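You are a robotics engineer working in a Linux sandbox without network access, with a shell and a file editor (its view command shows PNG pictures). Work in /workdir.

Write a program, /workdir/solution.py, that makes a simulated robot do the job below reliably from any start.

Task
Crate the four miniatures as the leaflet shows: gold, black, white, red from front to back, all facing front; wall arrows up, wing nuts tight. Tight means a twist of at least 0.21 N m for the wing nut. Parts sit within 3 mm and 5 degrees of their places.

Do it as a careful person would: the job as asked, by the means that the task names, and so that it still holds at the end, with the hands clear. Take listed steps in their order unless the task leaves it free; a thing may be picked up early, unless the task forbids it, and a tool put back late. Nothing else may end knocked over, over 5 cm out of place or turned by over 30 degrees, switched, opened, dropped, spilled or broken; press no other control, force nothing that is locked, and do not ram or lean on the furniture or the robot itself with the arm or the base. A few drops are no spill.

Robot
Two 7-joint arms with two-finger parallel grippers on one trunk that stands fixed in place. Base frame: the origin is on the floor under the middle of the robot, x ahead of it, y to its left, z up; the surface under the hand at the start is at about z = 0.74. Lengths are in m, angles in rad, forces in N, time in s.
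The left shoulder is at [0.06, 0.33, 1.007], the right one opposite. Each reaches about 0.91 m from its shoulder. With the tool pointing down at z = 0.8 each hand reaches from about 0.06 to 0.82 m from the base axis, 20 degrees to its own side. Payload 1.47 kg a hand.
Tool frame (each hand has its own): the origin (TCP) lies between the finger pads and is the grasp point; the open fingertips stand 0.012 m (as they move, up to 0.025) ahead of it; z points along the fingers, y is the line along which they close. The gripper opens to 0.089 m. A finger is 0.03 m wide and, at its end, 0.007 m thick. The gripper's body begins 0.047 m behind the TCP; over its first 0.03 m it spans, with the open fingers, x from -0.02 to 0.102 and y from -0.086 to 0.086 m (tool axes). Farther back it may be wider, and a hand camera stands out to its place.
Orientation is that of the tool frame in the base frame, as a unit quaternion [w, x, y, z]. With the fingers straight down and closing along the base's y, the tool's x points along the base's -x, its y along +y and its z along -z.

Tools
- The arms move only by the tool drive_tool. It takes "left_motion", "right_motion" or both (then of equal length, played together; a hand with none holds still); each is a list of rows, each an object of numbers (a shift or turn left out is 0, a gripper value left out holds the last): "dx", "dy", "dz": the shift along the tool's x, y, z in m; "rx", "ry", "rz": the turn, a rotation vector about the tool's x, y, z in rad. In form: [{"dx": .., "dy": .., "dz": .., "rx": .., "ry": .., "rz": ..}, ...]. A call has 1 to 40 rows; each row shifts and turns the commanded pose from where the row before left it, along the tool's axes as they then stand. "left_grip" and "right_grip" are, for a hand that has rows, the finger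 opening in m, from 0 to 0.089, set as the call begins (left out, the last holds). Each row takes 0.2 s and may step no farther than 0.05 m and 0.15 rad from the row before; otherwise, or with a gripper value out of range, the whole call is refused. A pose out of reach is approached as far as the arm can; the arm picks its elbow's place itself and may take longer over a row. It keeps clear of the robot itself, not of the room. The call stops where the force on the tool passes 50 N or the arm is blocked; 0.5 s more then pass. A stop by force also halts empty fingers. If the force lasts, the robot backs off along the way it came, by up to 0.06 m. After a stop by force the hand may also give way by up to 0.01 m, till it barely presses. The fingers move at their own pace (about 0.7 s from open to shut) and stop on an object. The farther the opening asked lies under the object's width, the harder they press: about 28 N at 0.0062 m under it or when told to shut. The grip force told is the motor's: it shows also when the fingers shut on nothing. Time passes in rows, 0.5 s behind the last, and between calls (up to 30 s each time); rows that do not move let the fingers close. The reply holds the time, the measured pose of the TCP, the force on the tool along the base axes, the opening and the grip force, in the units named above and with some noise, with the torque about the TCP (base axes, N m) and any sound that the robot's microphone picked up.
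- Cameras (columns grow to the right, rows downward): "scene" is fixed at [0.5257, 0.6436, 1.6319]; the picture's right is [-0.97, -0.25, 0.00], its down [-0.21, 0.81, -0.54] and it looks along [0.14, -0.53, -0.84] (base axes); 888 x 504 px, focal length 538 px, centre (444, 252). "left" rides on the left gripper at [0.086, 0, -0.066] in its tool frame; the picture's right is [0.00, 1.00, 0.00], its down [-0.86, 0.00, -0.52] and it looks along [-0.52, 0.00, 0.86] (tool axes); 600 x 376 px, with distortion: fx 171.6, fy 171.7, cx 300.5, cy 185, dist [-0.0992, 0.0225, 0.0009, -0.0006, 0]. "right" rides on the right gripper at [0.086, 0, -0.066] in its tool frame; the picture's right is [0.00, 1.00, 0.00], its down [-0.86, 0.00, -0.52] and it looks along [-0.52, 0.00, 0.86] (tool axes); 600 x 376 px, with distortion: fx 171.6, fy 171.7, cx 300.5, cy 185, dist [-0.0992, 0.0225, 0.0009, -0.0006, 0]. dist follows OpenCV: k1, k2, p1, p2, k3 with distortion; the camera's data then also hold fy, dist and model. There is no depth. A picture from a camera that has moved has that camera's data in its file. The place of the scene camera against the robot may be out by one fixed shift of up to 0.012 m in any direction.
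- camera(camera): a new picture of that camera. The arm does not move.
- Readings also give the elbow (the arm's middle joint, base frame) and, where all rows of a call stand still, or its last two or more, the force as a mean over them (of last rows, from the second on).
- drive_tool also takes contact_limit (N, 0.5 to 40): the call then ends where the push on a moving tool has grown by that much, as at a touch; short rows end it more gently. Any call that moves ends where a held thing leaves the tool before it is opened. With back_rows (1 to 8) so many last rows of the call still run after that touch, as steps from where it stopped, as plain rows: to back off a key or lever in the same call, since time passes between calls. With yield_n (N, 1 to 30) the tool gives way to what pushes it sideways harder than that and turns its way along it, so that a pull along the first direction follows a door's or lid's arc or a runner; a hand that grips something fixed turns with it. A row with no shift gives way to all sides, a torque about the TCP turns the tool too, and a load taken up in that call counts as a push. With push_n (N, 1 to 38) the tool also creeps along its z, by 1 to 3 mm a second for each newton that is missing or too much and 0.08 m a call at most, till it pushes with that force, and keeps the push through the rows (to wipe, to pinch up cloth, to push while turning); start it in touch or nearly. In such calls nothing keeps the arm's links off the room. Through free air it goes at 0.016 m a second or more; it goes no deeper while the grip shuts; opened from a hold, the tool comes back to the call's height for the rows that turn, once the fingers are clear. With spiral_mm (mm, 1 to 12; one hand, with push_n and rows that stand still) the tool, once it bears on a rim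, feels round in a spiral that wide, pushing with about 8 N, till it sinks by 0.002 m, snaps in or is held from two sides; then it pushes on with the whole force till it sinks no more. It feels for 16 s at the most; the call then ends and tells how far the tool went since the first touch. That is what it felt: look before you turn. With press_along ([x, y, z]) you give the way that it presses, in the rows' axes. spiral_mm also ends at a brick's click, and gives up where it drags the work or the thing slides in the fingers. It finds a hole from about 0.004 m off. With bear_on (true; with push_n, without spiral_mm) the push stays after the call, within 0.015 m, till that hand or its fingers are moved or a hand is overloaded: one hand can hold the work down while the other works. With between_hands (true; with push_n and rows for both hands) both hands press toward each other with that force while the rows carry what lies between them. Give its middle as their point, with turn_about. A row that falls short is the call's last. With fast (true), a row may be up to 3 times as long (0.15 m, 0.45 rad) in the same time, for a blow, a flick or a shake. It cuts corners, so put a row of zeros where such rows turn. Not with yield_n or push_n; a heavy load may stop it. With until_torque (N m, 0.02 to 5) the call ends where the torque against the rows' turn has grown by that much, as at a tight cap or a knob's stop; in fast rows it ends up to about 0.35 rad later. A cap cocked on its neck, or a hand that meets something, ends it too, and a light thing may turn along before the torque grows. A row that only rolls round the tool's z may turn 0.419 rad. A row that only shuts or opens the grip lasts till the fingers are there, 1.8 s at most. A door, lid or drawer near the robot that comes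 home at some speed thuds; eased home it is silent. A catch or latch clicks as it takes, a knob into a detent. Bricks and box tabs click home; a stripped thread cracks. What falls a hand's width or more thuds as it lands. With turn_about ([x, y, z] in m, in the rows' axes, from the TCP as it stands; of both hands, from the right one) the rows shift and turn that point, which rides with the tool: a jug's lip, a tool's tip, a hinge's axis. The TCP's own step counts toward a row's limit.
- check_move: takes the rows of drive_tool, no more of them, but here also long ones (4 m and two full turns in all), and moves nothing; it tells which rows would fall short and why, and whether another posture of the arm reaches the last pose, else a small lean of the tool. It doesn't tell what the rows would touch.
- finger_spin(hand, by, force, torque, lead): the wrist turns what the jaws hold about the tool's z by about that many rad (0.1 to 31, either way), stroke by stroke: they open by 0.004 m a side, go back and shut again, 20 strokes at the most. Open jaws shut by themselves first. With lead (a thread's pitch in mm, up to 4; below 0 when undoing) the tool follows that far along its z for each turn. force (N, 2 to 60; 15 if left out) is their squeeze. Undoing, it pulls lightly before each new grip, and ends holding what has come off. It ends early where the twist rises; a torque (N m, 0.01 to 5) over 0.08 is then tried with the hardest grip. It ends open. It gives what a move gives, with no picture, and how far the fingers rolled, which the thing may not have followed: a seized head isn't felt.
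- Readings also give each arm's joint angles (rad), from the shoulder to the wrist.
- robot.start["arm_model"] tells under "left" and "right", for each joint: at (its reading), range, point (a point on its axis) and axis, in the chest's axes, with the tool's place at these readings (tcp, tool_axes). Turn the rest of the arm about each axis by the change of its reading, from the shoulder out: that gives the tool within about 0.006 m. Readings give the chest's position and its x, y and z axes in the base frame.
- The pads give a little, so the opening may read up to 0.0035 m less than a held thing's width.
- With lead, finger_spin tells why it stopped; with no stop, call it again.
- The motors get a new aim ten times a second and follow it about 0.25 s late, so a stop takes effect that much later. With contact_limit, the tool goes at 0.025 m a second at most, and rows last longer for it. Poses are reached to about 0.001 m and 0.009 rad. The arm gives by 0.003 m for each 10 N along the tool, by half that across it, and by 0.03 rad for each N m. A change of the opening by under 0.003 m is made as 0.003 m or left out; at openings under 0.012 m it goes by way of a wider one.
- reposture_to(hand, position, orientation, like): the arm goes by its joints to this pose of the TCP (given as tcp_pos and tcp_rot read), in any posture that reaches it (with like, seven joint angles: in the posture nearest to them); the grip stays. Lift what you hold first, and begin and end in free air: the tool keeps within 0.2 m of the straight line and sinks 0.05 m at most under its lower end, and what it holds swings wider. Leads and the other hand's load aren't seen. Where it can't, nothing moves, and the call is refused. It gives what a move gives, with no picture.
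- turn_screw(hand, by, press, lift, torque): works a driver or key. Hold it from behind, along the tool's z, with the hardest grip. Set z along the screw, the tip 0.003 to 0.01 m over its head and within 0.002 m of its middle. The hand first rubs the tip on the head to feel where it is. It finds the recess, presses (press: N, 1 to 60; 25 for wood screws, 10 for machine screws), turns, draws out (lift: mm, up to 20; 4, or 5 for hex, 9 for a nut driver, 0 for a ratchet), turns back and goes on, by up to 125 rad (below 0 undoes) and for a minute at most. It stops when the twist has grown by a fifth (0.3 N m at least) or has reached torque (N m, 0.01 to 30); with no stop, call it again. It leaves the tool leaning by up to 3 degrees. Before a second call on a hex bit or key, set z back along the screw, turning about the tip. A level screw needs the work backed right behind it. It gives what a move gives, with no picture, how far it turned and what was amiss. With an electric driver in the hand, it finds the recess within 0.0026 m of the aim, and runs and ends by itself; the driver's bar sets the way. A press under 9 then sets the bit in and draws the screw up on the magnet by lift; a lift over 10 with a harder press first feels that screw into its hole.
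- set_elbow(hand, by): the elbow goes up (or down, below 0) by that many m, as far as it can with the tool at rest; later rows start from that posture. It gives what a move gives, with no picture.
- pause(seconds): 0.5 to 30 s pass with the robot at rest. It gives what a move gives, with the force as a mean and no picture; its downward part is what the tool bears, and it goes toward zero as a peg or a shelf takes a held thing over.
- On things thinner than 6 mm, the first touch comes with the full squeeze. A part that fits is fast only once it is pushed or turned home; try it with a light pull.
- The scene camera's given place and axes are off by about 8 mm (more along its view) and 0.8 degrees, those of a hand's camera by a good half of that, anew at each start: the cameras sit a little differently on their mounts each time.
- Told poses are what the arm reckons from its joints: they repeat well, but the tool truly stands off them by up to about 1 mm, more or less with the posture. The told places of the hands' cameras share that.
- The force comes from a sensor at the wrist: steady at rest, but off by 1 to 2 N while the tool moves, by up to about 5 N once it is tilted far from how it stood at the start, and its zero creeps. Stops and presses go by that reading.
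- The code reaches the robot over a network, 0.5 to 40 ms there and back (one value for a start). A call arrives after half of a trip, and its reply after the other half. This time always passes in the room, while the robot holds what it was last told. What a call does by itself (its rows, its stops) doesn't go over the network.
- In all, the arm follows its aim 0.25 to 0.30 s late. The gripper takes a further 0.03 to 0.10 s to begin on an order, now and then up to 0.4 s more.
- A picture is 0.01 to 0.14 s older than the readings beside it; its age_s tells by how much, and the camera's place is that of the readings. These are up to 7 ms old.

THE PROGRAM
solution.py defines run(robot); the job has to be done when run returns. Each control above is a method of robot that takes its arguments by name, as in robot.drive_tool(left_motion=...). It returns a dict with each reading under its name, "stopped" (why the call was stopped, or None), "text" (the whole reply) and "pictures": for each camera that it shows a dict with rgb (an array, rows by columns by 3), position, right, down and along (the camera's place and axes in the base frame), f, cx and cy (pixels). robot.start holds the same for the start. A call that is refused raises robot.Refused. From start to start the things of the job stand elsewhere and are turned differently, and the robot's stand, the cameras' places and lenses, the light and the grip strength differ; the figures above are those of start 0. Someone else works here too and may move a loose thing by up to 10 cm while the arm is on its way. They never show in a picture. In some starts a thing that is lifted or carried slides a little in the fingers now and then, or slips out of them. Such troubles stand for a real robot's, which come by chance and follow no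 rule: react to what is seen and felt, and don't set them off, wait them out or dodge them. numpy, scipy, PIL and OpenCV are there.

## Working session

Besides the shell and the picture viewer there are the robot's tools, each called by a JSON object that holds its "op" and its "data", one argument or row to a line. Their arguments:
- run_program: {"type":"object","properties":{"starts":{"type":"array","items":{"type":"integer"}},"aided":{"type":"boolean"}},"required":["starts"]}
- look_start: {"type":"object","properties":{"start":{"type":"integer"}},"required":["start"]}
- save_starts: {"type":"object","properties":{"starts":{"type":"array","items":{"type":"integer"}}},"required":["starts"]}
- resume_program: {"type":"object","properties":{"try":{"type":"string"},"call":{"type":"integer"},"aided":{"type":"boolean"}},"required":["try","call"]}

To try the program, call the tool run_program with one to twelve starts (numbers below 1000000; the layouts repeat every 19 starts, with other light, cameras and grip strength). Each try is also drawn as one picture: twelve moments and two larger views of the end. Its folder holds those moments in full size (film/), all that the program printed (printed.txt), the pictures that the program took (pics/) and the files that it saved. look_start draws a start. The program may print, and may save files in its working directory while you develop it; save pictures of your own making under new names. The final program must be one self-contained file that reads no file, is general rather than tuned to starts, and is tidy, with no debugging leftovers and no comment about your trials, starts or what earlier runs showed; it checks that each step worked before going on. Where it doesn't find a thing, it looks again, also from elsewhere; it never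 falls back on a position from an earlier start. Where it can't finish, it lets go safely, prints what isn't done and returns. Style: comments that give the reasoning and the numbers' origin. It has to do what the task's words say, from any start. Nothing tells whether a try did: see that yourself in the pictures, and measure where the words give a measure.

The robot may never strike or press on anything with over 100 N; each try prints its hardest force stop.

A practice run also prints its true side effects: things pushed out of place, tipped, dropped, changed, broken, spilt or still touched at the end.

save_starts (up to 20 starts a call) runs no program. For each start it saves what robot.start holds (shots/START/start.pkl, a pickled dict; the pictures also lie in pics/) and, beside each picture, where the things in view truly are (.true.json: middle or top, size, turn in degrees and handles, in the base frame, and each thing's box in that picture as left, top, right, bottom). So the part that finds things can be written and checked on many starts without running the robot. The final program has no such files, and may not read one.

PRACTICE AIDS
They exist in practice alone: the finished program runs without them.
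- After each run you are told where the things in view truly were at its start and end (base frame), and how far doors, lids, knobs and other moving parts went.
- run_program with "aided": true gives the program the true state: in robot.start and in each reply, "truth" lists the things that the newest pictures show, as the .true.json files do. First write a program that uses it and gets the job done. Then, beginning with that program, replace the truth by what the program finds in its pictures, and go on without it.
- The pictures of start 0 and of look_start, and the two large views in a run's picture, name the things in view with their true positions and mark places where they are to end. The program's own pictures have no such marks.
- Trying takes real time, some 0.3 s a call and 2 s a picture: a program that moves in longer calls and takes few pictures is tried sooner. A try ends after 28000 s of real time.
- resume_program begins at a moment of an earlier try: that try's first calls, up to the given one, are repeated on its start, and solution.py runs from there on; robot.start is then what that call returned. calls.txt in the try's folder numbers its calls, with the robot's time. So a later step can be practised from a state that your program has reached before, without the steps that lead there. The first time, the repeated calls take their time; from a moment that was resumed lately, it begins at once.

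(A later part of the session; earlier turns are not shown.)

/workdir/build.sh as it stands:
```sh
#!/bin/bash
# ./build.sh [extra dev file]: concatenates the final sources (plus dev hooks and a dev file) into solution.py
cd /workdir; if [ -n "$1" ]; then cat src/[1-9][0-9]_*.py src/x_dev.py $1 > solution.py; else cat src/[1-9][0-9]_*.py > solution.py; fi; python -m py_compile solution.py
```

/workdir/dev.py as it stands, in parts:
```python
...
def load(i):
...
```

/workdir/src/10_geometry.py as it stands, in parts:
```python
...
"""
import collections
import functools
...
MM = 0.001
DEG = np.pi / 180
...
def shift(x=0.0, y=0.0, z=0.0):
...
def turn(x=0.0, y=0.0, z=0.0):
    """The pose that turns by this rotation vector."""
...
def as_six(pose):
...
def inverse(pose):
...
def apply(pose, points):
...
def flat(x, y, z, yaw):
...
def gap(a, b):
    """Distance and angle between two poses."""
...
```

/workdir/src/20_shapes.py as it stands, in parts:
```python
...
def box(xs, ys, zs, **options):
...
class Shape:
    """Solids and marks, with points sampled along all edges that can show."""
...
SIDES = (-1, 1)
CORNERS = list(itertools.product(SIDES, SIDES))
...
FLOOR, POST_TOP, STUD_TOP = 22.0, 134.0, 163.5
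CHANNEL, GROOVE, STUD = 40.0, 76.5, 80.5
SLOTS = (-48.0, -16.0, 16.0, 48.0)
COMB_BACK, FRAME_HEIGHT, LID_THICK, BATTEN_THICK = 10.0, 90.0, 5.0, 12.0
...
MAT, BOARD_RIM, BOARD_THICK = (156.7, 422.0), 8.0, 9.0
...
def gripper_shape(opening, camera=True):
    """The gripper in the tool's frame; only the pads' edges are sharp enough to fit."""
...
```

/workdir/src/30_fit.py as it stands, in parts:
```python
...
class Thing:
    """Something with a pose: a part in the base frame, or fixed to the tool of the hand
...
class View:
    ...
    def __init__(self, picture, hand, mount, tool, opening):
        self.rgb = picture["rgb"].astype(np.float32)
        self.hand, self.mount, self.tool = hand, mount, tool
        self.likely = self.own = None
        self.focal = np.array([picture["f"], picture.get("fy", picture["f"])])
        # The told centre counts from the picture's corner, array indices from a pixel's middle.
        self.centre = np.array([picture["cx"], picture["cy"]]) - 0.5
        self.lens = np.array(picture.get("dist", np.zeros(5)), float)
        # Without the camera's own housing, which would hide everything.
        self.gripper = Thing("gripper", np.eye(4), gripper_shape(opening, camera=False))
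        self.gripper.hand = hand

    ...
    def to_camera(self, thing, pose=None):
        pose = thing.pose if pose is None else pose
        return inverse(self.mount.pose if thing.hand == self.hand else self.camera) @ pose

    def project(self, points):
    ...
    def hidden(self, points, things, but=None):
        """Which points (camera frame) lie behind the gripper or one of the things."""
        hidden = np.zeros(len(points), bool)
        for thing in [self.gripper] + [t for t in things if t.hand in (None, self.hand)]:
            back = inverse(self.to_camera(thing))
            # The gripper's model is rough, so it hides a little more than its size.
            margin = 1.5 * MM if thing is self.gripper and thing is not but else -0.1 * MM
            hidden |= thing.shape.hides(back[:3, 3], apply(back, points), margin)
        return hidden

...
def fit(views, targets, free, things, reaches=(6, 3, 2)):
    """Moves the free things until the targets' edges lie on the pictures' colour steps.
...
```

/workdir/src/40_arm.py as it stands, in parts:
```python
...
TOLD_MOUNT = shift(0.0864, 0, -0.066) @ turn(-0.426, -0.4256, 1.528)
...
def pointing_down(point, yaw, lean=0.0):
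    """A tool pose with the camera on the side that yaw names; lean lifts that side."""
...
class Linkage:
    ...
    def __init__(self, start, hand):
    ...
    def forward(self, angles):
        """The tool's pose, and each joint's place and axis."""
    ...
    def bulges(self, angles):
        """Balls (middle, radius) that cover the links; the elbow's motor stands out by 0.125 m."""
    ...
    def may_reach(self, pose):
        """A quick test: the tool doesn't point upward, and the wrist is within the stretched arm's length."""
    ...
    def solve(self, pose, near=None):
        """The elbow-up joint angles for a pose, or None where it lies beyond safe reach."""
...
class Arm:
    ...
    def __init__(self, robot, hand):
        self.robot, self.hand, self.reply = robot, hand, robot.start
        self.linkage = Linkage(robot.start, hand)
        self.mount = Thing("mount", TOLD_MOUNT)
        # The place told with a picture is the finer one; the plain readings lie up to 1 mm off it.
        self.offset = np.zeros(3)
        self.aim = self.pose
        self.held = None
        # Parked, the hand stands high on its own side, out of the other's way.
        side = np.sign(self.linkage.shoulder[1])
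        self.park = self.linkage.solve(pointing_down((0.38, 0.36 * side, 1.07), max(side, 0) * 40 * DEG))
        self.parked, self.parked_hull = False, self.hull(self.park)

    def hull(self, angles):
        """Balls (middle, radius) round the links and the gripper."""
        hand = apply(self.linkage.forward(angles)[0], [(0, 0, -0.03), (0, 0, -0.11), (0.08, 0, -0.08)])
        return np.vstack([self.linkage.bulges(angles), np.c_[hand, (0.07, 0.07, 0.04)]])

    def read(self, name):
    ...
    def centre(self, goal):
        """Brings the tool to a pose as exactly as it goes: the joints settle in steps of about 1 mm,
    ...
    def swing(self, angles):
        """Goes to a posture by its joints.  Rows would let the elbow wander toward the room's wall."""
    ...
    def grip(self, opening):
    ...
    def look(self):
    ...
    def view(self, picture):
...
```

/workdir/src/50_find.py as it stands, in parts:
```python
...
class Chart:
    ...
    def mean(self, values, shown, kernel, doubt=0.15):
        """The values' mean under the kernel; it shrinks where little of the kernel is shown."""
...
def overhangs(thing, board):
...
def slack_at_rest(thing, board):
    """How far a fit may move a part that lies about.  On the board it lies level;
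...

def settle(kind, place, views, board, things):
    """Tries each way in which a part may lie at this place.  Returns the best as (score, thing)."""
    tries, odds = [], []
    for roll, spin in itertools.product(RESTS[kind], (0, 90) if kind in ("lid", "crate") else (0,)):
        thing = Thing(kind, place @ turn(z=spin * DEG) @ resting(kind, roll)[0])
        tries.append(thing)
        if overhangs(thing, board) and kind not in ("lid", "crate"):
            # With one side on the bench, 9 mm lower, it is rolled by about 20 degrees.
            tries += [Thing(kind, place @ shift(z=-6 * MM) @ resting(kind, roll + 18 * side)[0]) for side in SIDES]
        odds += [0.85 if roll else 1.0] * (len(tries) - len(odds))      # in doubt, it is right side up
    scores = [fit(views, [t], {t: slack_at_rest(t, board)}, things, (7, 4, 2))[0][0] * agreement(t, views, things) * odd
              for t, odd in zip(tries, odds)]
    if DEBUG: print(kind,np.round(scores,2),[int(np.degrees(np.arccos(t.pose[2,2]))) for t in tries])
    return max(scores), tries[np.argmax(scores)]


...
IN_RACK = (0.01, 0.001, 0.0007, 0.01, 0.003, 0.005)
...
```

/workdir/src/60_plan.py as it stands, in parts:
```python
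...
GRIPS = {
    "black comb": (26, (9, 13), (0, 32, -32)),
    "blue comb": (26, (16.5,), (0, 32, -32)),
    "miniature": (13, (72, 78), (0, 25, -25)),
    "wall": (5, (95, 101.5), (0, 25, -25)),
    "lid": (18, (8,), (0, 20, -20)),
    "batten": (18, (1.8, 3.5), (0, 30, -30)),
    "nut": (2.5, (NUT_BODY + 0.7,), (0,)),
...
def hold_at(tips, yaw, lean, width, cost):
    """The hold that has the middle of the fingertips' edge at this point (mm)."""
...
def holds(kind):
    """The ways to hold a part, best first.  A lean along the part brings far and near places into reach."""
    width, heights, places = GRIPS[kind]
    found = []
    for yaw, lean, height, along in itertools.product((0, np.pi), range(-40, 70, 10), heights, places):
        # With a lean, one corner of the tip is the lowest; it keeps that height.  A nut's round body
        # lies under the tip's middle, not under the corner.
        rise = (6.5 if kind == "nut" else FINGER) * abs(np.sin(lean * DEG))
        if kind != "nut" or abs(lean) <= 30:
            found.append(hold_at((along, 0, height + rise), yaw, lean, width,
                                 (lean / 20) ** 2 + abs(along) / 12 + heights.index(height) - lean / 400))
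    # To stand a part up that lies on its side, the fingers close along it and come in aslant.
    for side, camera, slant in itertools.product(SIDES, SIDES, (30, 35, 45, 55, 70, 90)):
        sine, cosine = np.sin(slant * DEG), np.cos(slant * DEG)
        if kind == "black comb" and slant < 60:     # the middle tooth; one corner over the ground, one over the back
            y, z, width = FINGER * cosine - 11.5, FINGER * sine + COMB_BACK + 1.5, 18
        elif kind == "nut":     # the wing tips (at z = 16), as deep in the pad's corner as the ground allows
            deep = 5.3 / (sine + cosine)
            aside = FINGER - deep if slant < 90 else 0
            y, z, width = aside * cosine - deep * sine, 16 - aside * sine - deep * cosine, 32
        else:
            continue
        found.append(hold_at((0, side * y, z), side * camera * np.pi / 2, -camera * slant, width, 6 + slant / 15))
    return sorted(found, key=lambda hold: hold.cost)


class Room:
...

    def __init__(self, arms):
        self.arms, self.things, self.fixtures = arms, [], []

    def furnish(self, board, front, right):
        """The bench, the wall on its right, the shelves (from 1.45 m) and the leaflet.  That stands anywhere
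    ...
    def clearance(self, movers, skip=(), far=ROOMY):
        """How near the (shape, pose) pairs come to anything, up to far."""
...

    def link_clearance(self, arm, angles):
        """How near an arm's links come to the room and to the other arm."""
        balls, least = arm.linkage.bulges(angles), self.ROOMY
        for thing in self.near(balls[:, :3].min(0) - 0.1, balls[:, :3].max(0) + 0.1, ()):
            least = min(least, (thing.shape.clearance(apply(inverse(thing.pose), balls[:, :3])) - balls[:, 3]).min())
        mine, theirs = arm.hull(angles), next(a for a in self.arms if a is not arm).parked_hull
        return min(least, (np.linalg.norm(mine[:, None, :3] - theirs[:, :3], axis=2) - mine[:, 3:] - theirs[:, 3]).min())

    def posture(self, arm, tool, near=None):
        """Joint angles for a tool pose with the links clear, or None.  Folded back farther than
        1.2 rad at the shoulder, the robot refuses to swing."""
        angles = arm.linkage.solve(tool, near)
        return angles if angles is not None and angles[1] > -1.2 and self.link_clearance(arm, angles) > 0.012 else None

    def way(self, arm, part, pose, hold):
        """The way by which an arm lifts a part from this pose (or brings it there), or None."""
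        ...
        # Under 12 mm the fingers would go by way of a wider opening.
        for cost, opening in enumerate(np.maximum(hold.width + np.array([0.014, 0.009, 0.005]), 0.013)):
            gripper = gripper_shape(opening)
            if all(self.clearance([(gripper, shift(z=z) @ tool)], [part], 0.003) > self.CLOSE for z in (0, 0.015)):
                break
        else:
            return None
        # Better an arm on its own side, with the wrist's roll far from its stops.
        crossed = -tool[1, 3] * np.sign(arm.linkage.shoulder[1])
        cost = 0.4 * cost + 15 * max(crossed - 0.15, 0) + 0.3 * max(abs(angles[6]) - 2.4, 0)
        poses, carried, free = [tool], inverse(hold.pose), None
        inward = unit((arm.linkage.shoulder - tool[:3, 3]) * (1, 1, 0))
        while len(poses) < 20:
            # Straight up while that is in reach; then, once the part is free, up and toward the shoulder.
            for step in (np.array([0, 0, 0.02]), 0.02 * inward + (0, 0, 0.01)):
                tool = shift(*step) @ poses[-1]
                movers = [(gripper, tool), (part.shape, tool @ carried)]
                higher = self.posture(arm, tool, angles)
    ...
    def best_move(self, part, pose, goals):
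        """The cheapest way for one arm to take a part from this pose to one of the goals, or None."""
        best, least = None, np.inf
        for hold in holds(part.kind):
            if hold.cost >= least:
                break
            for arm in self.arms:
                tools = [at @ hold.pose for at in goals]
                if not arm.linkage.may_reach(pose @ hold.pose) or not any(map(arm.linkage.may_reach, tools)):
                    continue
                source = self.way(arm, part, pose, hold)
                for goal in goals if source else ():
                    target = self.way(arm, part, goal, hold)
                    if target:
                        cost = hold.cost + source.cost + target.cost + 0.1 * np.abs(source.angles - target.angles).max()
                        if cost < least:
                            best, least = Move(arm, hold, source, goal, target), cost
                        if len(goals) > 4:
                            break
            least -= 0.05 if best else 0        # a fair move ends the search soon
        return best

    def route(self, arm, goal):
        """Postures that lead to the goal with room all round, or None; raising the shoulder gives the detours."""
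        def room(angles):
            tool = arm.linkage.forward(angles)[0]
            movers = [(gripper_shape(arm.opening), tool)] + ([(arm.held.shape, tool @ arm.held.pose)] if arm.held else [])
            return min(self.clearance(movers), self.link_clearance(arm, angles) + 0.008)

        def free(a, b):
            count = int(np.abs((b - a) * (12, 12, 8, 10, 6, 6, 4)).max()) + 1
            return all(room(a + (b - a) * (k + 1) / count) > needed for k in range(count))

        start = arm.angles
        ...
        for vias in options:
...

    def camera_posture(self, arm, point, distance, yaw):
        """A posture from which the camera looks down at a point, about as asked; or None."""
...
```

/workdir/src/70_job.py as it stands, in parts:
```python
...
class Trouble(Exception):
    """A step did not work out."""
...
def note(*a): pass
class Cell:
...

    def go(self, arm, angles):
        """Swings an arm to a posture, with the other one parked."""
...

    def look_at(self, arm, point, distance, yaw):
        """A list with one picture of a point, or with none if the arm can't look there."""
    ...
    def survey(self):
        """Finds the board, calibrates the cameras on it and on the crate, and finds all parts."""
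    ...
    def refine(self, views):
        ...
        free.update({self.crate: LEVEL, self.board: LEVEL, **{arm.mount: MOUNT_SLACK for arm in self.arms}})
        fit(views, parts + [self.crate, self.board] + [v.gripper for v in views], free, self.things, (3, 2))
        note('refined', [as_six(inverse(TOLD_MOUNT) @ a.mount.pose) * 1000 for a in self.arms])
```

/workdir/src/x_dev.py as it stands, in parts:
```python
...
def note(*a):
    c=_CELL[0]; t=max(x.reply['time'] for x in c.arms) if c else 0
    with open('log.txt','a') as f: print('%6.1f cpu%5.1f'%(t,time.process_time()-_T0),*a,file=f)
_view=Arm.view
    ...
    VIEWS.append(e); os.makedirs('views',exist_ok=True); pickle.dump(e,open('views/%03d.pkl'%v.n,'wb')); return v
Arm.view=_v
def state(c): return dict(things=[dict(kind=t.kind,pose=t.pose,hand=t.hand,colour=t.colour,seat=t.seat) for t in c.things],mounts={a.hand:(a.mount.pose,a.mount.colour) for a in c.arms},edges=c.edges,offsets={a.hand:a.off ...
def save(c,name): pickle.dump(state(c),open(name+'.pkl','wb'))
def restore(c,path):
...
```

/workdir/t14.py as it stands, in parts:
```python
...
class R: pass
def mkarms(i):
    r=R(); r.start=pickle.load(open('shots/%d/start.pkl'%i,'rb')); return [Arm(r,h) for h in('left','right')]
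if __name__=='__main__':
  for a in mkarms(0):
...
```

```bash
cd /workdir; python - <<'E'
def sub(p,a,b,n=1):
    s=open(p).read(); assert a in s,(p,a); open(p,'w').write(s.replace(a,b) if n==0 else s.replace(a,b,n))
f='src/30_fit.py'
sub(f,'''        self.likely = self.own = None
''','''        self.likely = self.own = None
        self.watched = None     # the other hand's view of the same moment, if this one looks at its work
''')
sub(f,'''        return inverse(self.mount.pose if thing.hand == self.hand else self.camera) @ pose
''','''        if thing.hand == self.hand:
            return inverse(self.mount.pose) @ pose
        return inverse(self.camera) @ (self.watched.tool @ pose if thing.hand else pose)
''')
sub(f,'''        """Which points (camera frame) lie behind the gripper or one of the things."""
        hidden = np.zeros(len(points), bool)
        for thing in [self.gripper] + [t for t in things if t.hand in (None, self.hand)]:
            back = inverse(self.to_camera(thing))
            # The gripper's model is rough, so it hides a little more than its size.
            margin = 1.5 * MM if thing is self.gripper and thing is not but else -0.1 * MM
''','''        """Which points (camera frame) lie behind a gripper or one of the things."""
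        hidden = np.zeros(len(points), bool)
        for thing in [view.gripper for view in (self, self.watched) if view] + list(things):
            if thing.hand not in (None, self.hand) and not self.watched:
                continue
            back = inverse(self.to_camera(thing))
            # The gripper's model is rough, so it hides a little more than its size.
            margin = 1.5 * MM if thing.kind == "gripper" and thing is not but else -0.1 * MM
''')
f='src/40_arm.py'
sub(f,'''        self.held = None
''','''        self.held = self.other = None
''')
sub(f,'''        side = np.sign(self.linkage.shoulder[1])
        self.park = self.linkage.solve(pointing_down((0.38, 0.36 * side, 1.07), max(side, 0) * 40 * DEG))
''','''        self.side = np.sign(self.linkage.shoulder[1])
        self.park = self.linkage.solve(pointing_down((0.38, 0.36 * self.side, 1.07), max(self.side, 0) * 40 * DEG))
''')
sub(f,'''        """Balls (middle, radius) round the links and the gripper."""
        hand = apply(self.linkage.forward(angles)[0], [(0, 0, -0.03), (0, 0, -0.11), (0.08, 0, -0.08)])
        return np.vstack([self.linkage.bulges(angles), np.c_[hand, (0.07, 0.07, 0.04)]])
''','''        """Balls (middle, radius) round the links, the gripper and what it holds."""
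        hand = np.array([(0, 0, -0.03, 0.07), (0, 0, -0.11, 0.07), (0.08, 0, -0.08, 0.04)])
        if self.held:
            hand = np.vstack([hand, np.r_[self.held.middle, np.linalg.norm(np.diff(self.held.shape.bounds, axis=0)) / 2]])
        hand[:, :3] = apply(self.linkage.forward(angles)[0], hand[:, :3])
        return np.vstack([self.linkage.bulges(angles), hand])
''')
f='src/50_find.py'
sub(f,'''def settle(kind,''','''def bed(thing, board):
    """A fit leaves a part up to 1 mm in or over the board; this lays it level on it."""
    if thing.kind != "nut" and not overhangs(thing, board):
        up = thing.pose[:3, :3].T @ board.pose[:3, 2]
        middle = shift(*thing.shape.bounds.mean(0))
        pose = thing.pose @ middle @ turn(*np.cross(np.round(up), up)) @ inverse(middle)
        thing.pose = shift(z=-apply(inverse(board.pose) @ pose, thing.shape.corners)[:, 2].min()) @ pose


def settle(kind,''')
f='src/60_plan.py'
sub(f,'''    "wall": (5, (95, 101.5), (0, 25, -25)),''','''    "wall": (5, (95,), (0, 25, -25)),''')
sub(f,'''    "batten": (18, (1.8, 3.5), (0, 30, -30)),''','''    "batten": (18, (2.5,), (0, 30, -30, 62, -62)),''')
sub(f,'''    width, heights, places = GRIPS[kind]
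    found = []
''','''    if kind == "crate":     # by a front post, to draw it nearer
        return [hold_at((-84, 78 * side, POST_TOP - 17), 0, lean, 20, lean / 20) for lean in (0, 15) for side in SIDES]
    width, heights, places = GRIPS[kind]
    found = []
''')
sub(f,'''    def __init__(self, arms):
        self.arms, self.things, self.fixtures = arms, [], []
''','''    def __init__(self, arms):
        self.arms, self.things, self.fixtures = arms, [], []
        arms[0].other, arms[1].other = arms[::-1]
''')
sub(f,'''    def link_clearance(self, arm, angles):
        """How near an arm's links come to the room and to the other arm."""
''','''    def link_clearance(self, arm, angles, theirs):
        """How near an arm's links come to the room and to the balls round the other arm."""
''')
sub(f,'''        mine, theirs = arm.hull(angles), next(a for a in self.arms if a is not arm).parked_hull
''','''        mine = arm.hull(angles)
''')
sub(f,'''    def posture(self, arm, tool, near=None):
        """Joint angles for a tool pose with the links clear, or None.  Folded back farther than
        1.2 rad at the shoulder, the robot refuses to swing."""
        angles = arm.linkage.solve(tool, near)
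        return angles if angles is not None and angles[1] > -1.2 and self.link_clearance(arm, angles) > 0.012 else None
''','''    def posture(self, arm, tool, near=None):
        """Joint angles for a tool pose with the links clear and the other arm parked, or None.
        Folded back farther than 1.2 rad at the shoulder, the robot refuses to swing."""
        angles = arm.linkage.solve(tool, near)
        clear = angles is not None and angles[1] > -1.2 and self.link_clearance(arm, angles, arm.other.parked_hull) > 0.012
        return angles if clear else None
''')
sub(f,'''        crossed = -tool[1, 3] * np.sign(arm.linkage.shoulder[1])
        cost = 0.4 * cost + 15 * max(crossed - 0.15, 0)''','''        cost = 0.4 * cost + 15 * max(-tool[1, 3] * arm.side - 0.12, 0)''')
sub(f,'''                        if cost < least:
                            best, least''','''                        if cost < least and self.joins(arm, part, hold, source, target):
                            best, least''')
s=open(f).read()
a=s.index('    def route(self'); b=s.index('    def camera_posture')
s=s[:a]+'''    def joins(self, arm, part, hold, source, target):
        """Whether there are routes to the one way, and with the part from there to the other."""
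        empty, theirs = [(gripper_shape(source.opening), np.eye(4))], arm.other.parked_hull
        loaded = empty + [(part.shape, inverse(hold.pose))]
        return (self.route(arm, arm.park, source.angles, empty, theirs)
                and self.route(arm, source.angles, target.angles, loaded, theirs, [part]))

    def route(self, arm, start, goal, carried, theirs, skip=()):
        """Postures that lead from start to goal with room all round, or None.  carried lists the
        (shape, pose) pairs on the tool.  Raising the shoulder gives the detours."""
        def room(angles):
            tool = arm.linkage.forward(angles)[0]
            return min(self.clearance([(shape, tool @ pose) for shape, pose in carried], skip),
                       self.link_clearance(arm, angles, theirs) + 0.008)

        def free(a, b):
            count = int(np.abs((b - a) * (12, 12, 8, 10, 6, 6, 4)).max()) + 1
            return all(room(a + (b - a) * (k + 1) / count) > needed for k in range(count))

        needed, raised = min(0.018, 0.8 * room(start), 0.8 * room(goal)), -np.eye(7)[1]
        options = [[]] + [vias for up in (0.15, -0.1, 0.3, 0.5) for vias in (
            [(start + goal) / 2 + up * raised], [start + up * raised], [goal + up * raised],
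            [start + up * raised, goal + up * raised])] + [[arm.park], [start + 0.3 * raised, arm.park, goal + 0.3 * raised]]
        for vias in options:
            if all(via[1] > -1.25 for via in vias) and all(map(free, [start] + vias, vias + [goal])):
                return vias + [goal]
        return None

'''+s[b:]+'''
    def watch_postures(self, arm, point, theirs):
        """Postures, nearest first, from which the camera sees a point from the front corner on the arm's own
        side.  The hand stands upright enough to fit in there; the point lies toward the wide picture's side."""
        for distance, bearing, mirror in itertools.product((0.17, 0.2, 0.24, 0.28, 0.33), (50, 65, 35, 80), SIDES):
            yaw = np.pi - arm.side * bearing * DEG
            away = turn(z=yaw)[:3, 0]
            tool = turn(*30 * DEG * np.cross((0, 0, 1), away)) @ pointing_down((0, 0, 0), yaw + mirror * np.pi / 2, 20 * DEG)
            tool[:3, 3] = point + distance * (away + (0, 0, 0.55)) - (tool @ TOLD_MOUNT)[:3, 3]
            angles = self.posture(arm, tool)
            if (angles is not None and self.link_clearance(arm, angles, theirs) > 0.02
                    and self.clearance([(gripper_shape(arm.opening), tool)]) >= self.ROOMY):
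                yield angles
'''
open(f,'w').write(s)
f='src/70_job.py'
s=open(f).read()
a=s.index('    def go(self'); b=s.index('    def look_at')
s=s[:a]+'''    def swing(self, arm, angles):
        """Takes an arm to a posture past the other one as it stands.  False if it didn't get there."""
        carried = [(gripper_shape(arm.opening), np.eye(4))] + ([(arm.held.shape, arm.held.pose)] if arm.held else [])
        route = self.room.route(arm, arm.angles, angles, carried, arm.other.hull(arm.other.angles))
        if not route:
            return False
        arrived = all(map(arm.swing, route))
        arm.parked = arrived and angles is arm.park
        return arrived

    def go(self, arm, angles):
        """Takes an arm to a posture, with the other one parked."""
        if angles is not arm.park and not arm.other.parked:
            self.go(arm.other, arm.other.park)
        for _ in range(3):
            if self.swing(arm, angles):
                return
            note('go failed', arm.hand, arm.angles, angles, arm.reply['stopped'])
            arm.parked = False
            arm.move(shift(z=0.04) @ arm.pose, contact_limit=10)
        raise Trouble(f"the {arm.hand} arm found no way")

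'''+s[b:]
s=s.replace('''self.things, (3, 2))
''','''self.things, (3, 2))
        for thing in parts + [self.crate]:
            bed(thing, self.board)
''')
open(f,'w').write(s)
E
cat > src/80_pack.py <<'E'


# ------------------------------------------------------------------ handling parts

# A wall is let go this far (mm) over the floor and slides home in its grooves;
# any lower, the opening finger would shove the miniatures.
WALL_DROP = 9.0
# How far over the place of its release each kind of part first meets what guides it, in mm.
ENTRY = {"black comb": 5, "miniature": 16, "blue comb": 14, "wall": POST_TOP - FLOOR - WALL_DROP,
         "lid": STUD_TOP - POST_TOP, "batten": STUD_TOP - POST_TOP - LID_THICK,
         "nut": STUD_TOP - POST_TOP - LID_THICK - BATTEN_THICK}
# How far a fit may move the crate between two looks, a part in its seat, one in the fingers,
# and the camera of the watching arm, which truly stands up to 1 mm off its readings.
NUDGED = (0.003, 0.003, 0.001, 0.002, 0.002, 0.02)
SEATED = (0.002, 0.002, 0.002, 0.02, 0.02, 0.02)
GRIPPED = np.array((0.003, 0.0003, 0.003, 0.005, 0.04, 0.005))      # in the tool's axes
ASKEW = (0.001, 0.001, 0.001, 0.004, 0.004, 0.004)
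# Aims (mm) for a part that catches on the rim of its seat; the errors of sight stay under 1.5 mm.
FEELS = [(0, 0), (0, 0)] + [(r * np.cos(a), r * np.sin(a)) for r in (0.8, 1.5) for a in np.arange(6) * 2.4 + r]


def gripping(arm, part, hold):
    """Whether the shut jaws stand as wide as the part.  The pads give by 3.5 mm, foam by 9 mm more."""
    give = 0.014 if "comb" in part.kind else 0.004
    return max(hold.width - give, 0.0012) < arm.opening < hold.width + 0.0025


class Handler(Cell):
    """Takes parts up and sets them down."""

    def watch(self, worker, way, point):
        """Brings the idle arm to look on from the side: a hand's own camera sees a flat part
        only edge on, and can't tell how it has swung or slid between the pads."""
        lowest = worker.linkage.solve(way.poses[0], way.angles)
        theirs = np.vstack([worker.hull(angles) for angles in (worker.angles, lowest) if angles is not None])
        postures = self.room.watch_postures(worker.other, point, theirs)
        ok = any(self.swing(worker.other, angles) for angles in itertools.islice(postures, 4))
        note('   watch', ok, worker.other.pose[:3, 3] - point)

    def observe(self, arm):
        """The working hand's picture, and the other's if it is looking on."""
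        views = [arm.look()]
        if not arm.other.parked:
            views.append(arm.other.look())
            views[1].watched, views[1].mount = views[0], copy.copy(views[1].mount)
        return views

    def follow_crate(self, views, parts=()):
        """Measures the crate anew, and with it the parts that are named, held or packed."""
        before, askew = self.crate.pose, {v.mount: ASKEW for v in views if v.watched}
        bed(self.crate, self.board)
        level = self.crate.pose
        for reaches in ((5, 3, 2), (14, 9, 5, 3, 2)):
            self.crate.pose = level
            (support, count), = fit(views, [self.crate], {self.crate: NUDGED, **askew}, self.things, reaches)
            if support > 0.45:
                break
        note('   crate', '%.2f %d' % (support, count), as_six(inverse(before) @ self.crate.pose) * 1000, 'views', [v.n for v in views], [as_six(inverse(self.arms[v.hand=='right'].mount.pose) @ v.mount.pose) * 1000 for v in views[1:]])
        if support < 0.45 or count < 60:
            self.crate.pose = before
        self.carry_along()
        free = {}
        for part in parts:
            slack = GRIPPED.reshape(2, 3) @ np.abs(part.pose[:3, :3]) if part.hand else np.array(SEATED)
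            before = part.pose
            (support, count), = fit(views, [part], {part: slack.ravel()}, self.things, (8, 5, 3) if part.hand else (4, 2))
            if support > 0.35 and count > 30:
                free[part] = slack.ravel()
            else:
                part.pose = before
        if free:
            supports = fit(views, [self.crate, *free], {self.crate: np.multiply(NUDGED, 0.5), **askew, **free}, self.things, (2, 2))
            for part, (support, count) in zip(free, supports[1:]):
                part.seat = None if part.hand else inverse(self.crate.pose) @ part.pose
                note('   ', part.kind, '%.2f %d' % (support, count), as_six(self.hold.pose @ part.pose if part.hand else part.seat) * 1000)
            self.carry_along()
        return all(part in free for part in parts)

    def carry_along(self):
        for part in self.things:
            if part.seat is not None:
                part.pose = self.crate.pose @ part.seat

    def check_hold(self, arm, hold):
        if not gripping(arm, arm.held, hold):
            raise Trouble(f"the {arm.held.kind} is not in the fingers")

    def confirm(self, part, views):
        """Measures a part anew where it lies.  False if it isn't there."""
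        if part is self.crate or part.seat is not None:
            return self.follow_crate(views, [part] * (part is not self.crate))
        before = part.pose
        slack = IN_RACK if part.kind in ("miniature", "wall") else slack_at_rest(part, self.board)
        (support, count), = fit(views, [part], {part: slack}, self.things, (8, 5, 3, 2))
        note('   confirm', '%.2f %d' % (support, count), as_six(inverse(before) @ part.pose) * 1000, 'views', [v.n for v in views])
        if support < 0.35:
            part.pose = before
        return support >= 0.35

    def grasp(self, part, move):
        """Shuts the fingers on a part."""
        arm, hold, way = move.arm, move.hold, move.source
        self.hold = hold
        arm.grip(way.opening)
        self.go(arm, way.angles)
        # A last look from 60 mm up, in case someone has moved the part.
        arm.move(*way.poses[:2:-1])
        if not self.confirm(part, [arm.look()]):
            arm.move(*way.poses[3:])
            raise Trouble(f"the {part.kind} is not where it was")
        tool = part.pose @ hold.pose
        arm.move(shift(z=0.04) @ tool)
        arm.move(shift(z=0.006) @ tool, step=5 * MM, contact_limit=6) and arm.move(tool, step=1.5 * MM, contact_limit=4)
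        note('   down', as_six(inverse(tool) @ arm.pose) * 1000, arm.read('contact_force'), arm.reply['stopped'], 'q3 %.2f' % arm.angles[2])
        if arm.pose[2, 3] > tool[2, 3] + 3 * MM:
            arm.move(shift(z=0.04) @ arm.pose, *way.poses[3:])
            raise Trouble(f"the fingers met something at the {part.kind}")
        arm.grip(0)
        note('   shut %.1f' % (arm.opening * 1000), arm.read('contact_force'), arm.read('gripper_force'))
        if not gripping(arm, part, hold):
            arm.grip(way.opening)
            arm.move(shift(z=0.04) @ arm.pose, *way.poses[3:])
            raise Trouble(f"the fingers missed the {part.kind}")

    def pick(self, part, move):
        arm = move.arm
        self.grasp(part, move)
        arm.held, part.hand, part.pose, part.seat = part, arm.hand, inverse(move.hold.pose), None
        arm.move(shift(z=0.025) @ arm.aim, step=6 * MM) and arm.move(*move.source.poses[3:], step=0.015)
        self.check_hold(arm, move.hold)

    def release(self, arm, way):
        part = arm.held
        part.pose, part.hand, arm.held = arm.pose @ part.pose, None, None
        arm.grip(way.opening)
        note('   open', arm.read('contact_force'))
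        arm.move(shift(z=0.02) @ arm.aim, step=5 * MM)

    def lower(self, arm, tool, entry, beyond=4 * MM):
        """Lowers the tool by feel to a pose and a little beyond.  Returns how far above the pose it ended.
        A stop takes effect 0.25 s late, so the rows are short wherever a touch is likely."""
        rest = arm.read("contact_force")
        legs = [(entry - 4 * MM, MM), (3 * MM, 4 * MM)] if entry > 0.01 else []
        legs, eased = legs + [(-beyond, MM)], 0
        while legs and eased < 6:
            height, step = legs[0]
            if arm.move(shift(z=height) @ tool, step=step, contact_limit=4):
                legs.pop(0)
                continue
            aside = (arm.read("contact_force") - rest) * (1, 1, 0)
            note('   stop', (arm.pose[:3, 3] - tool[:3, 3]) * 1000, arm.read('contact_force') - rest)
            if np.linalg.norm(aside) < 1.5:
                break
            # It binds in its guides: give way to that, at the arm's 0.15 mm for each newton and a little more.
            tool, eased = shift(*0.25 * MM * aside) @ tool, eased + 1
        note('   lowered', (arm.pose[:3, 3] - tool[:3, 3]) * 1000, arm.read('contact_force') - rest, 'q3 %.2f' % arm.angles[2])
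        return arm.pose[2, 3] - tool[2, 3]

    def set_down(self, part, move):
        """Sets the held part on the mat."""
        arm, way = move.arm, move.target
        self.go(arm, way.angles)
        arm.move(*way.poses[:1:-1])
        self.check_hold(arm, move.hold)
        tool = move.goal @ inverse(part.pose)
        arm.move(shift(z=8 * MM) @ tool, step=0.01)
        self.lower(arm, tool, 0)
        self.release(arm, way)
        arm.move(*way.poses[2:])

    def allowance(self, kind, seat):
        """The seat, moved as the parts under it have settled within their play."""
        if kind == "miniature":
            (y0, x0), (y1, x1) = sorted(tuple(t.seat[1::-1, 3]) for t in self.parts("black comb", True))
            return shift((x0 + x1) / 2) @ seat @ turn(z=-(x1 - x0) / (y1 - y0))
        if kind == "blue comb":
            tops = [apply(t.seat, [(-seat[1, 3], 0, FRAME_HEIGHT * MM)])[0, 0] for t in self.parts("miniature", True)]
            return shift(np.mean(tops)) @ seat
        return seat

    def insert(self, part, move, seat):
        """Sets the held part into a seat (crate's frame)."""
        arm, way, entry = move.arm, move.target, ENTRY[part.kind] * MM
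        self.go(arm, way.angles)
        self.watch(arm, way, apply(move.goal, (0, 0, entry)))
        for attempt, feel in enumerate(FEELS):
            def aim():
                return self.crate.pose @ shift(*np.array(feel) * MM) @ self.allowance(part.kind, seat) @ inverse(part.pose)

            if attempt == 0:
                self.check_hold(arm, move.hold)
                self.follow_crate(self.observe(arm), [part])
            above = [pose for pose in way.poses[::-1] if arm.aim[2, 3] > pose[2, 3] > aim()[2, 3] + entry + 0.03]
            arm.move(*above, shift(z=entry + 8 * MM) @ aim(), step=0.015)
            self.check_hold(arm, move.hold)
            self.follow_crate(self.observe(arm), [part])
            tool = arm.centre(shift(z=entry + 3 * MM) @ aim()) @ aim()
            if self.lower(arm, tool, entry, 0 if part.kind == "wall" else 4 * MM) < min(3 * MM, 0.6 * entry):
                break
            arm.move(shift(z=tool[2, 3] + entry + 6 * MM - arm.aim[2, 3]) @ arm.aim, step=8 * MM)
        else:
            raise Trouble(f"the {part.kind} doesn't go in")
        self.release(arm, way)
        arm.move(*way.poses[2:])
        part.seat = inverse(self.crate.pose) @ shift(z=-WALL_DROP * MM * (part.kind == "wall")) @ part.pose
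        note('   tries', attempt + 1)
        self.follow_crate(self.observe(arm), [part])

    def drag(self, part, offset):
        """Slides the crate over the mat, held by one of its own parts."""
        move = self.room.best_move(part, part.pose, [shift(*offset) @ part.pose])
        if not move:
            raise Trouble("the crate can't be slid")
        arm = move.arm
        self.grasp(part, move)
        start = arm.pose
        arm.move(shift(*offset) @ arm.aim, step=4 * MM, contact_limit=15)
        note('   dragged', offset, arm.pose[:3, 3] - start[:3, 3], arm.read('contact_force'), arm.read('moment'), arm.opening, arm.reply['stopped'])
        self.crate.pose = shift(*(arm.pose - start)[:2, 3]) @ self.crate.pose
        self.carry_along()
        arm.grip(move.target.opening)
        arm.move(shift(z=0.05) @ arm.aim, step=0.01)
        arm.move(*move.target.poses[3:])
        self.follow_crate([arm.look()])


def seat_at(x, y, z, yaw=0):
    return flat(x * MM, y * MM, z * MM, yaw * DEG)


# The leaflet's steps 2 to 8 as (kind, colour, seat); the front is the robot's side.
LEAFLET = ([("black comb", None, seat_at(0, CHANNEL * side, FLOOR)) for side in (1, -1)]
           + [("miniature", colour, seat_at(x, 0, FLOOR + COMB_BACK, -90))
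              for colour, x in zip(("red", "white", "black", "gold"), SLOTS[::-1])]
           + [("blue comb", None, seat_at(0, CHANNEL * side, FLOOR + 2 * COMB_BACK + FRAME_HEIGHT - 24)) for side in (1, -1)]
           + [("wall", None, seat_at(GROOVE * x, GROOVE * y, FLOOR, 90 * x)) for x, y in ((1, 0), (0, -1), (0, 1), (-1, 0))]
           + [("lid", None, seat_at(0, 0, POST_TOP))]
           + [("batten", None, seat_at(0, STUD * side, POST_TOP + LID_THICK)) for side in (1, -1)]
           + [("nut", None, seat_at(STUD * x, STUD * y, POST_TOP + LID_THICK + BATTEN_THICK))
              for x, y in ((-1, -1), (1, 1), (-1, 1), (1, -1))])


class Packer(Handler):
    def variants(self, kind, seat):
        """The poses that count as the same seat."""
        return [seat @ turn(z=yaw * DEG) for yaw in range(0, 360, {"miniature": 360, "nut": 30}.get(kind, 180))]

    def misplaced(self, part, seat):
        """How far a part's middle is from that of a seat (crate's frame), and the angle between them."""
        middle = shift(*part.shape.bounds.mean(0))
        return gap(self.crate.pose @ seat @ middle, part.pose @ middle)

    def free_spots(self, part, zone):
        """Upright poses on the mat, well clear of all else and of a zone; first those that both arms reach easily."""
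        others = [t for t in self.things if t not in (part, self.board) and t.hand is None] + [zone]
        racks = Thing("racks", self.board.pose, Shape([box((-140, 140), (140, 400), (0, 20), drawn=False)]))
        spots = [self.board.pose @ flat(x * MM, y * MM, 0, yaw * DEG)
                 for x in range(-140, 141, 20) for y in range(-400, 141, 20) for yaw in (0, 90)]
        spots.sort(key=lambda spot: np.hypot(spot[0, 3] - 0.46, 0.5 * (spot[1, 3] + 0.15)))
        for spot in spots:
            skin = apply(spot, part.shape.skin)
            if (np.abs(apply(inverse(self.board.pose), skin)[:, :2]) / MM < MAT).all() and all(
                    t.shape.clearance(apply(inverse(t.pose), skin), 0.03).min() > (0.001 if t is zone else 0.024)
                    for t in others + [racks]):
                yield spot

    def surroundings(self, pull=0.0):
        """The zone round the crate, as it stands and drawn nearer, into which the gripper can't reach down:
        its body is 52 mm wide to each side."""
        reach = 88 + 52
        return Thing("zone", self.crate.pose, Shape([box((-reach - pull / MM, reach), (-reach, reach), (-20, 60), drawn=False)]))

    def set_aside(self, part, zone):
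        """Stands a part upright on a free spot, from which it can be taken well."""
        spots = list(itertools.islice(self.free_spots(part, zone), 8))
        goals = [spot @ turn(z=yaw * DEG) for spot in spots for yaw in ((0, 180, 45, 225) if part.kind == "nut" else (0, 180))]
        move = self.room.best_move(part, part.pose, goals)
        if not move:
            raise Trouble(f"the {part.kind} can't be taken from where it lies")
        note('ASIDE', part.kind, move.arm.hand, 'cost %.1f' % move.hold.cost, 'from', part.middle * 1000, 'to', move.goal[:3, 3] * 1000)
        self.pick(part, move)
        self.set_down(part, move)

    def make_room(self):
        """Draws the crate so near that an upright hand reaches all studs,
        after clearing away what the walls would put out of the gripper's reach."""
        def reached(pull):
            # 60 mm over the stud and 15 mm farther out leave room for the approach.
            studs = apply(shift(0.015 - pull) @ self.crate.pose, [(STUD * x * MM, STUD * y * MM, 0.24) for x, y in CORNERS])
            return all(any(arm.linkage.may_reach(pointing_down(stud, 0)) for arm in self.arms) for stud in studs)

        pull = next(filter(reached, np.arange(0, 0.12, 0.01)), 0.12)
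        zone = self.surroundings(pull)
        note('PULL', pull)
        for part in self.parts("batten") + self.parts("nut"):
            if zone.shape.clearance(apply(inverse(zone.pose) @ part.pose, part.shape.skin)).min() < -0.012:
                self.set_aside(part, zone)
        if pull:
            self.drag(self.crate, (-pull, 0, 0))

    def install(self, kind, colour, seat):
        seats = self.variants(kind, seat)
        raised = shift(z=WALL_DROP * MM * (kind == "wall"))
        for _ in range(3):
            goals = [self.crate.pose @ raised @ s for s in seats]
            parts = [part for part in self.parts(kind) if part.colour == colour]
            for part in parts:
                move = self.room.best_move(part, part.pose, goals)
                if move:
                    break
            if move:
                break
            self.set_aside(parts[0], self.surroundings())
        note('MOVE', kind, colour, move.arm.hand, 'cost %.1f' % move.hold.cost, 'lean %d' % np.degrees(np.arccos(-move.hold.pose[2, 2])), 'open %.3f %.3f' % (move.source.opening, move.target.opening), len(move.source.poses), len(move.target.poses), 'from', part.middle * 1000)
        chosen = inverse(self.crate.pose) @ move.goal
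        self.pick(part, move)
        self.insert(part, move, chosen)
        distance, angle = self.misplaced(part, inverse(raised) @ chosen)
        note('   PLACED', part.kind, 'off %.1f mm %.1f deg' % (distance * 1000, angle / DEG), part.middle * 1000)
E
sed -i 's/^import collections$/import collections\nimport copy/' src/10_geometry.py
cat > src/x10.py <<'E'
def run(robot):
    c=Packer(robot); _CELL[0]=c
    try:
        c.survey(); save(c,'survey')
        for k,step in enumerate(LEAFLET[:-4]):
            if k==8: c.make_room()
            c.install(*step); save(c,'step%d'%k); note('SAVED',k)
        for a in c.arms: c.go(a,a.park)
    except Exception: note(traceback.format_exc())
    save(c,'end')
E
cat > t15.py <<'E'
# offline planning test
from t14 import *
exec(open('src/x_dev.py').read().replace("with open('log.txt','a') as f: print(","print(").replace(",file=f)",")").replace("Arm.view=_v",""))
def cell(i,path):
    r=R(); r.start=pickle.load(open('shots/%d/start.pkl'%i,'rb')); c=Packer(r); restore(c,path); return c
class Dry(Packer):
    def pick(s,p,m): s.m=m
    def set_down(s,p,m): p.pose=m.goal
    def insert(s,p,m,seat):
        a=m.arm; a.held=p; p.hand=a.hand; p.pose=inverse(m.hold.pose)
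        low=a.linkage.solve(m.target.poses[0],m.target.angles); th=np.vstack([a.hull(m.target.angles),a.hull(low)]); pt=apply(m.goal,(0,0,ENTRY[p.kind]*MM))
        for q in itertools.islice(s.room.watch_postures(a.other,pt,th),4):
            r=s.room.route(a.other,a.other.park,q,[(gripper_shape(.04),np.eye(4))],a.hull(m.target.angles)); print('      watch',(a.other.linkage.forward(q)[0]@TOLD_MOUNT)[:3,3]-pt,r and len(r),q)
            if r: break
        a.held=p.hand=None; p.seat=shift(z=-WALL_DROP*MM*(p.kind=='wall'))@seat; s.carry_along()
    def drag(s,p,o):
        m=s.room.best_move(p,p.pose,[shift(*o)@p.pose]); print('   drag',m and (m.arm.hand,m.hold.cost,m.source.opening,len(m.source.poses),len(m.target.poses))); s.crate.pose=shift(*o)@s.crate.pose; s.carry_along()
if __name__=='__main__':
  for i in map(int,sys.argv[1:]):
    c=cell(i,'runs/012_start%d/survey.pkl'%i); c.__class__=Dry; print('layout',i)
    for t in c.things:
        if t.kind in GRIPS or t.kind=='crate': bed(t,c.board)
    for k,step in enumerate(LEAFLET[:-4]):
        try:
            if k==8: c.make_room()
            c.install(*step)
        except Exception as e: print('  FAIL',step[0],traceback.format_exc()[-300:])
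E
python t15.py 9 3 | grep -v PLACED | cut -c1-170
```

```text
layout 9
      watch [-0.2  -0.14  0.13] 1 [ 0.82  0.41  0.    2.05 -1.12  0.5   2.83]
      watch [-0.2  -0.14  0.13] 1 [ 0.31  0.32  0.    2.17  1.14  0.54 -2.95]
      watch [-0.13 -0.15  0.11] 1 [ 0.25  0.74  0.    1.5   0.81  0.87 -2.82]
      watch [-0.13 -0.15  0.11] 1 [ 0.27  0.64  0.    1.66  0.86  0.81 -2.87]
      watch [-0.13 -0.15  0.11] 2 [ 0.58  0.37  0.    2.15 -1.39  0.2   2.7 ]
      watch [-0.13 -0.15  0.11] 1 [ 0.62  0.3   0.    2.23 -1.45  0.22  2.8 ]
      watch [-0.13 -0.15  0.11] 1 [ 0.33  0.51  0.    1.67  0.78  0.86 -2.7 ]
      watch [-0.13  0.15  0.11] 1 [ 0.02  0.42  0.    1.77  0.74  1.03 -2.94]
   drag ('left', 0.0, np.float64(0.034), 9, 9)
      watch [-0.15 -0.18  0.13] 1 [ 0.24  0.2   0.    2.01  0.79  0.89 -2.79]
      watch [-0.13 -0.15  0.11] 1 [ 0.17  0.06  0.    2.24  0.83  0.87 -2.93]
      watch [-0.13 -0.15  0.11] 2 [ 0.91  0.11  0.    2.24 -0.94  0.46  2.5 ]
      watch [-0.13 -0.15  0.11] 1 [ 0.95 -0.23  0.    2.6  -0.99  0.47  2.58]
      watch [-0.15  0.18  0.13] 1 [ 0.39 -0.78  0.    2.95 -0.24  0.36  1.37]
      watch [-0.13 -0.15  0.11] 1 [ 0.93  0.06  0.    2.21 -0.84  0.52  2.4 ]
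      watch [-0.13  0.15  0.11] 1 [ 0.59 -0.35  0.    2.69 -0.76  0.29  2.06]
layout 3
      watch [-0.04 -0.24  0.13] 1 [-0.    0.48  0.    1.8   0.59  1.23  2.91]
      watch [-0.1  -0.22  0.13] 1 [0.   0.15 0.   2.29 0.75 0.99 2.97]
      watch [-0.15 -0.18  0.13] 1 [ 0.66 -0.54  0.    3.05 -1.35  0.24  2.73]
      watch [-0.08 -0.18  0.11] 1 [0.12 0.07 0.   2.47 0.86 0.87 2.94]
      watch [-0.16  0.11  0.11] 1 [ 0.97 -0.39  0.    2.75 -0.95  0.64  2.78]
      watch [-0.13  0.15  0.11] 2 [ 0.89 -0.29  0.    2.7  -1.05  0.42  2.59]
      watch [-0.15 -0.18  0.13] 1 [ 0.03 -0.09  0.    2.33  0.77  0.98 -2.97]
      watch [-0.16 -0.11  0.11] 1 [ 0.02 -0.48  0.    2.77  0.85  0.82 -2.85]
      watch [-0.13 -0.15  0.11] 2 [ 0.91 -0.31  0.    2.68 -0.98  0.45  2.54]
      watch [-0.13 -0.15  0.11] 2 [ 1.05 -0.82  0.    3.02 -0.79  0.63  2.42]
      watch [-0.15  0.18  0.13] 1 [ 0.88 -0.78  0.    2.89 -0.64  0.62  2.13]
      watch [-0.13  0.15  0.11] 1 [ 0.64 -0.84  0.    3.01 -0.54  0.45  1.86]
      watch [-0.13  0.15  0.11] 1 [ 1.   -0.27  0.    2.56 -0.87  0.55  2.48]
```

```bash
cd /workdir; python - <<'E'
s=open('t15.py').read()
s=s.replace("def cell(","import dev; dev.note=lambda *a: print(*a)\ndef cell(").replace("; print('      watch',(a.other.linkage.forward(q)[0]@TOLD_MOUNT)[:3,3]-pt,r and len(r),q)","")
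s=s.replace("            if r: break\n","            if r: break\n        else: print('   NO WATCH')\n")
open('t15.py','w').write(s)
E
time python t15.py 9 3 0 8 12 15 | grep -v -e PLACED -e "cost 0.0 lean 0" | cut -c1-170
```

```text
layout 9
MOVE miniature red left cost 0.2 lean 10 open 0.027 0.027 11 11 from [587.63 271.   792.08]
MOVE blue comb None left cost 0.2 lean 10 open 0.040 0.040 12 6 from [707.26 -48.96 758.8 ]
MOVE blue comb None right cost 0.2 lean 10 open 0.040 0.040 5 6 from [ 500.66 -319.83  758.42]
PULL 0.12
ASIDE batten right cost 0.0 from [474.55  76.53 752.95] to [ 487.46 -153.73  746.77]
ASIDE batten right cost 0.0 from [540.   102.32 752.96] to [ 627.44 -113.67  746.76]
   drag ('left', 0.0, np.float64(0.034), 9, 9)
MOVE lid None right cost 0.2 lean 10 open 0.032 0.032 8 5 from [ 781.92 -264.21  759.52]
layout 3
   NO WATCH
MOVE black comb None right cost 3.6 lean 19 open 0.040 0.040 5 10 from [ 265.22 -362.24  760.35]
   NO WATCH
PULL 0.0
ASIDE batten right cost 0.0 from [349.21 -15.32 753.32] to [ 467.08 -175.52  747.93]
layout 0
MOVE blue comb None right cost 0.2 lean 10 open 0.040 0.040 11 6 from [ 657.2  -100.15  760.41]
PULL 0.06
ASIDE batten right cost 0.0 from [499.24  34.95 753.95] to [ 437.01 -205.11  747.91]
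   drag ('right', 0.0, np.float64(0.034), 9, 9)
layout 8
PULL 0.0
ASIDE batten right cost 0.0 from [349.01  35.47 753.87] to [ 467.18 -144.38  748.31]
MOVE batten None left cost 5.2 lean 0 open 0.032 0.032 11 5 from [275.17 224.83 753.5 ]
layout 12
PULL 0.0
ASIDE batten right cost 0.0 from [449.11 -14.57 753.05] to [ 467.24 -174.42  747.15]
MOVE wall None left cost 0.2 lean 10 open 0.019 0.019 8 10 from [407.31 335.64 802.83]
layout 15
MOVE black comb None left cost 8.0 lean 29 open 0.032 0.032 5 10 from [ 330.26 -142.7   751.87]
MOVE blue comb None left cost 0.9 lean 19 open 0.040 0.040 11 6 from [655.49 -57.98 759.92]
PULL 0.03
  FAIL wall Traceback (most recent call last):
  File "/workdir/t15.py", line 27, in <module>
    if k==8: c.make_room()
             ~~~~~~~~~~~^^
  File "solution", line 1740, in make_room
  File "solution", line 1722, in set_aside
dev.Trouble: the batten can't be taken from where it lies

  FAIL batten Traceback (most recent call last):
  File "/workdir/t15.py", line 28, in <module>
    c.install(*step)
    ~~~~~~~~~^^^^^^^
  File "solution", line 1756, in install
  File "solution", line 1722, in set_aside
dev.Trouble: the batten can't be taken from where it lies

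real	0m28.174s
user	0m28.333s
sys	0m0.032s
```

```bash
cd /workdir; ./build.sh src/x10.py
```

```text
(no output)
```

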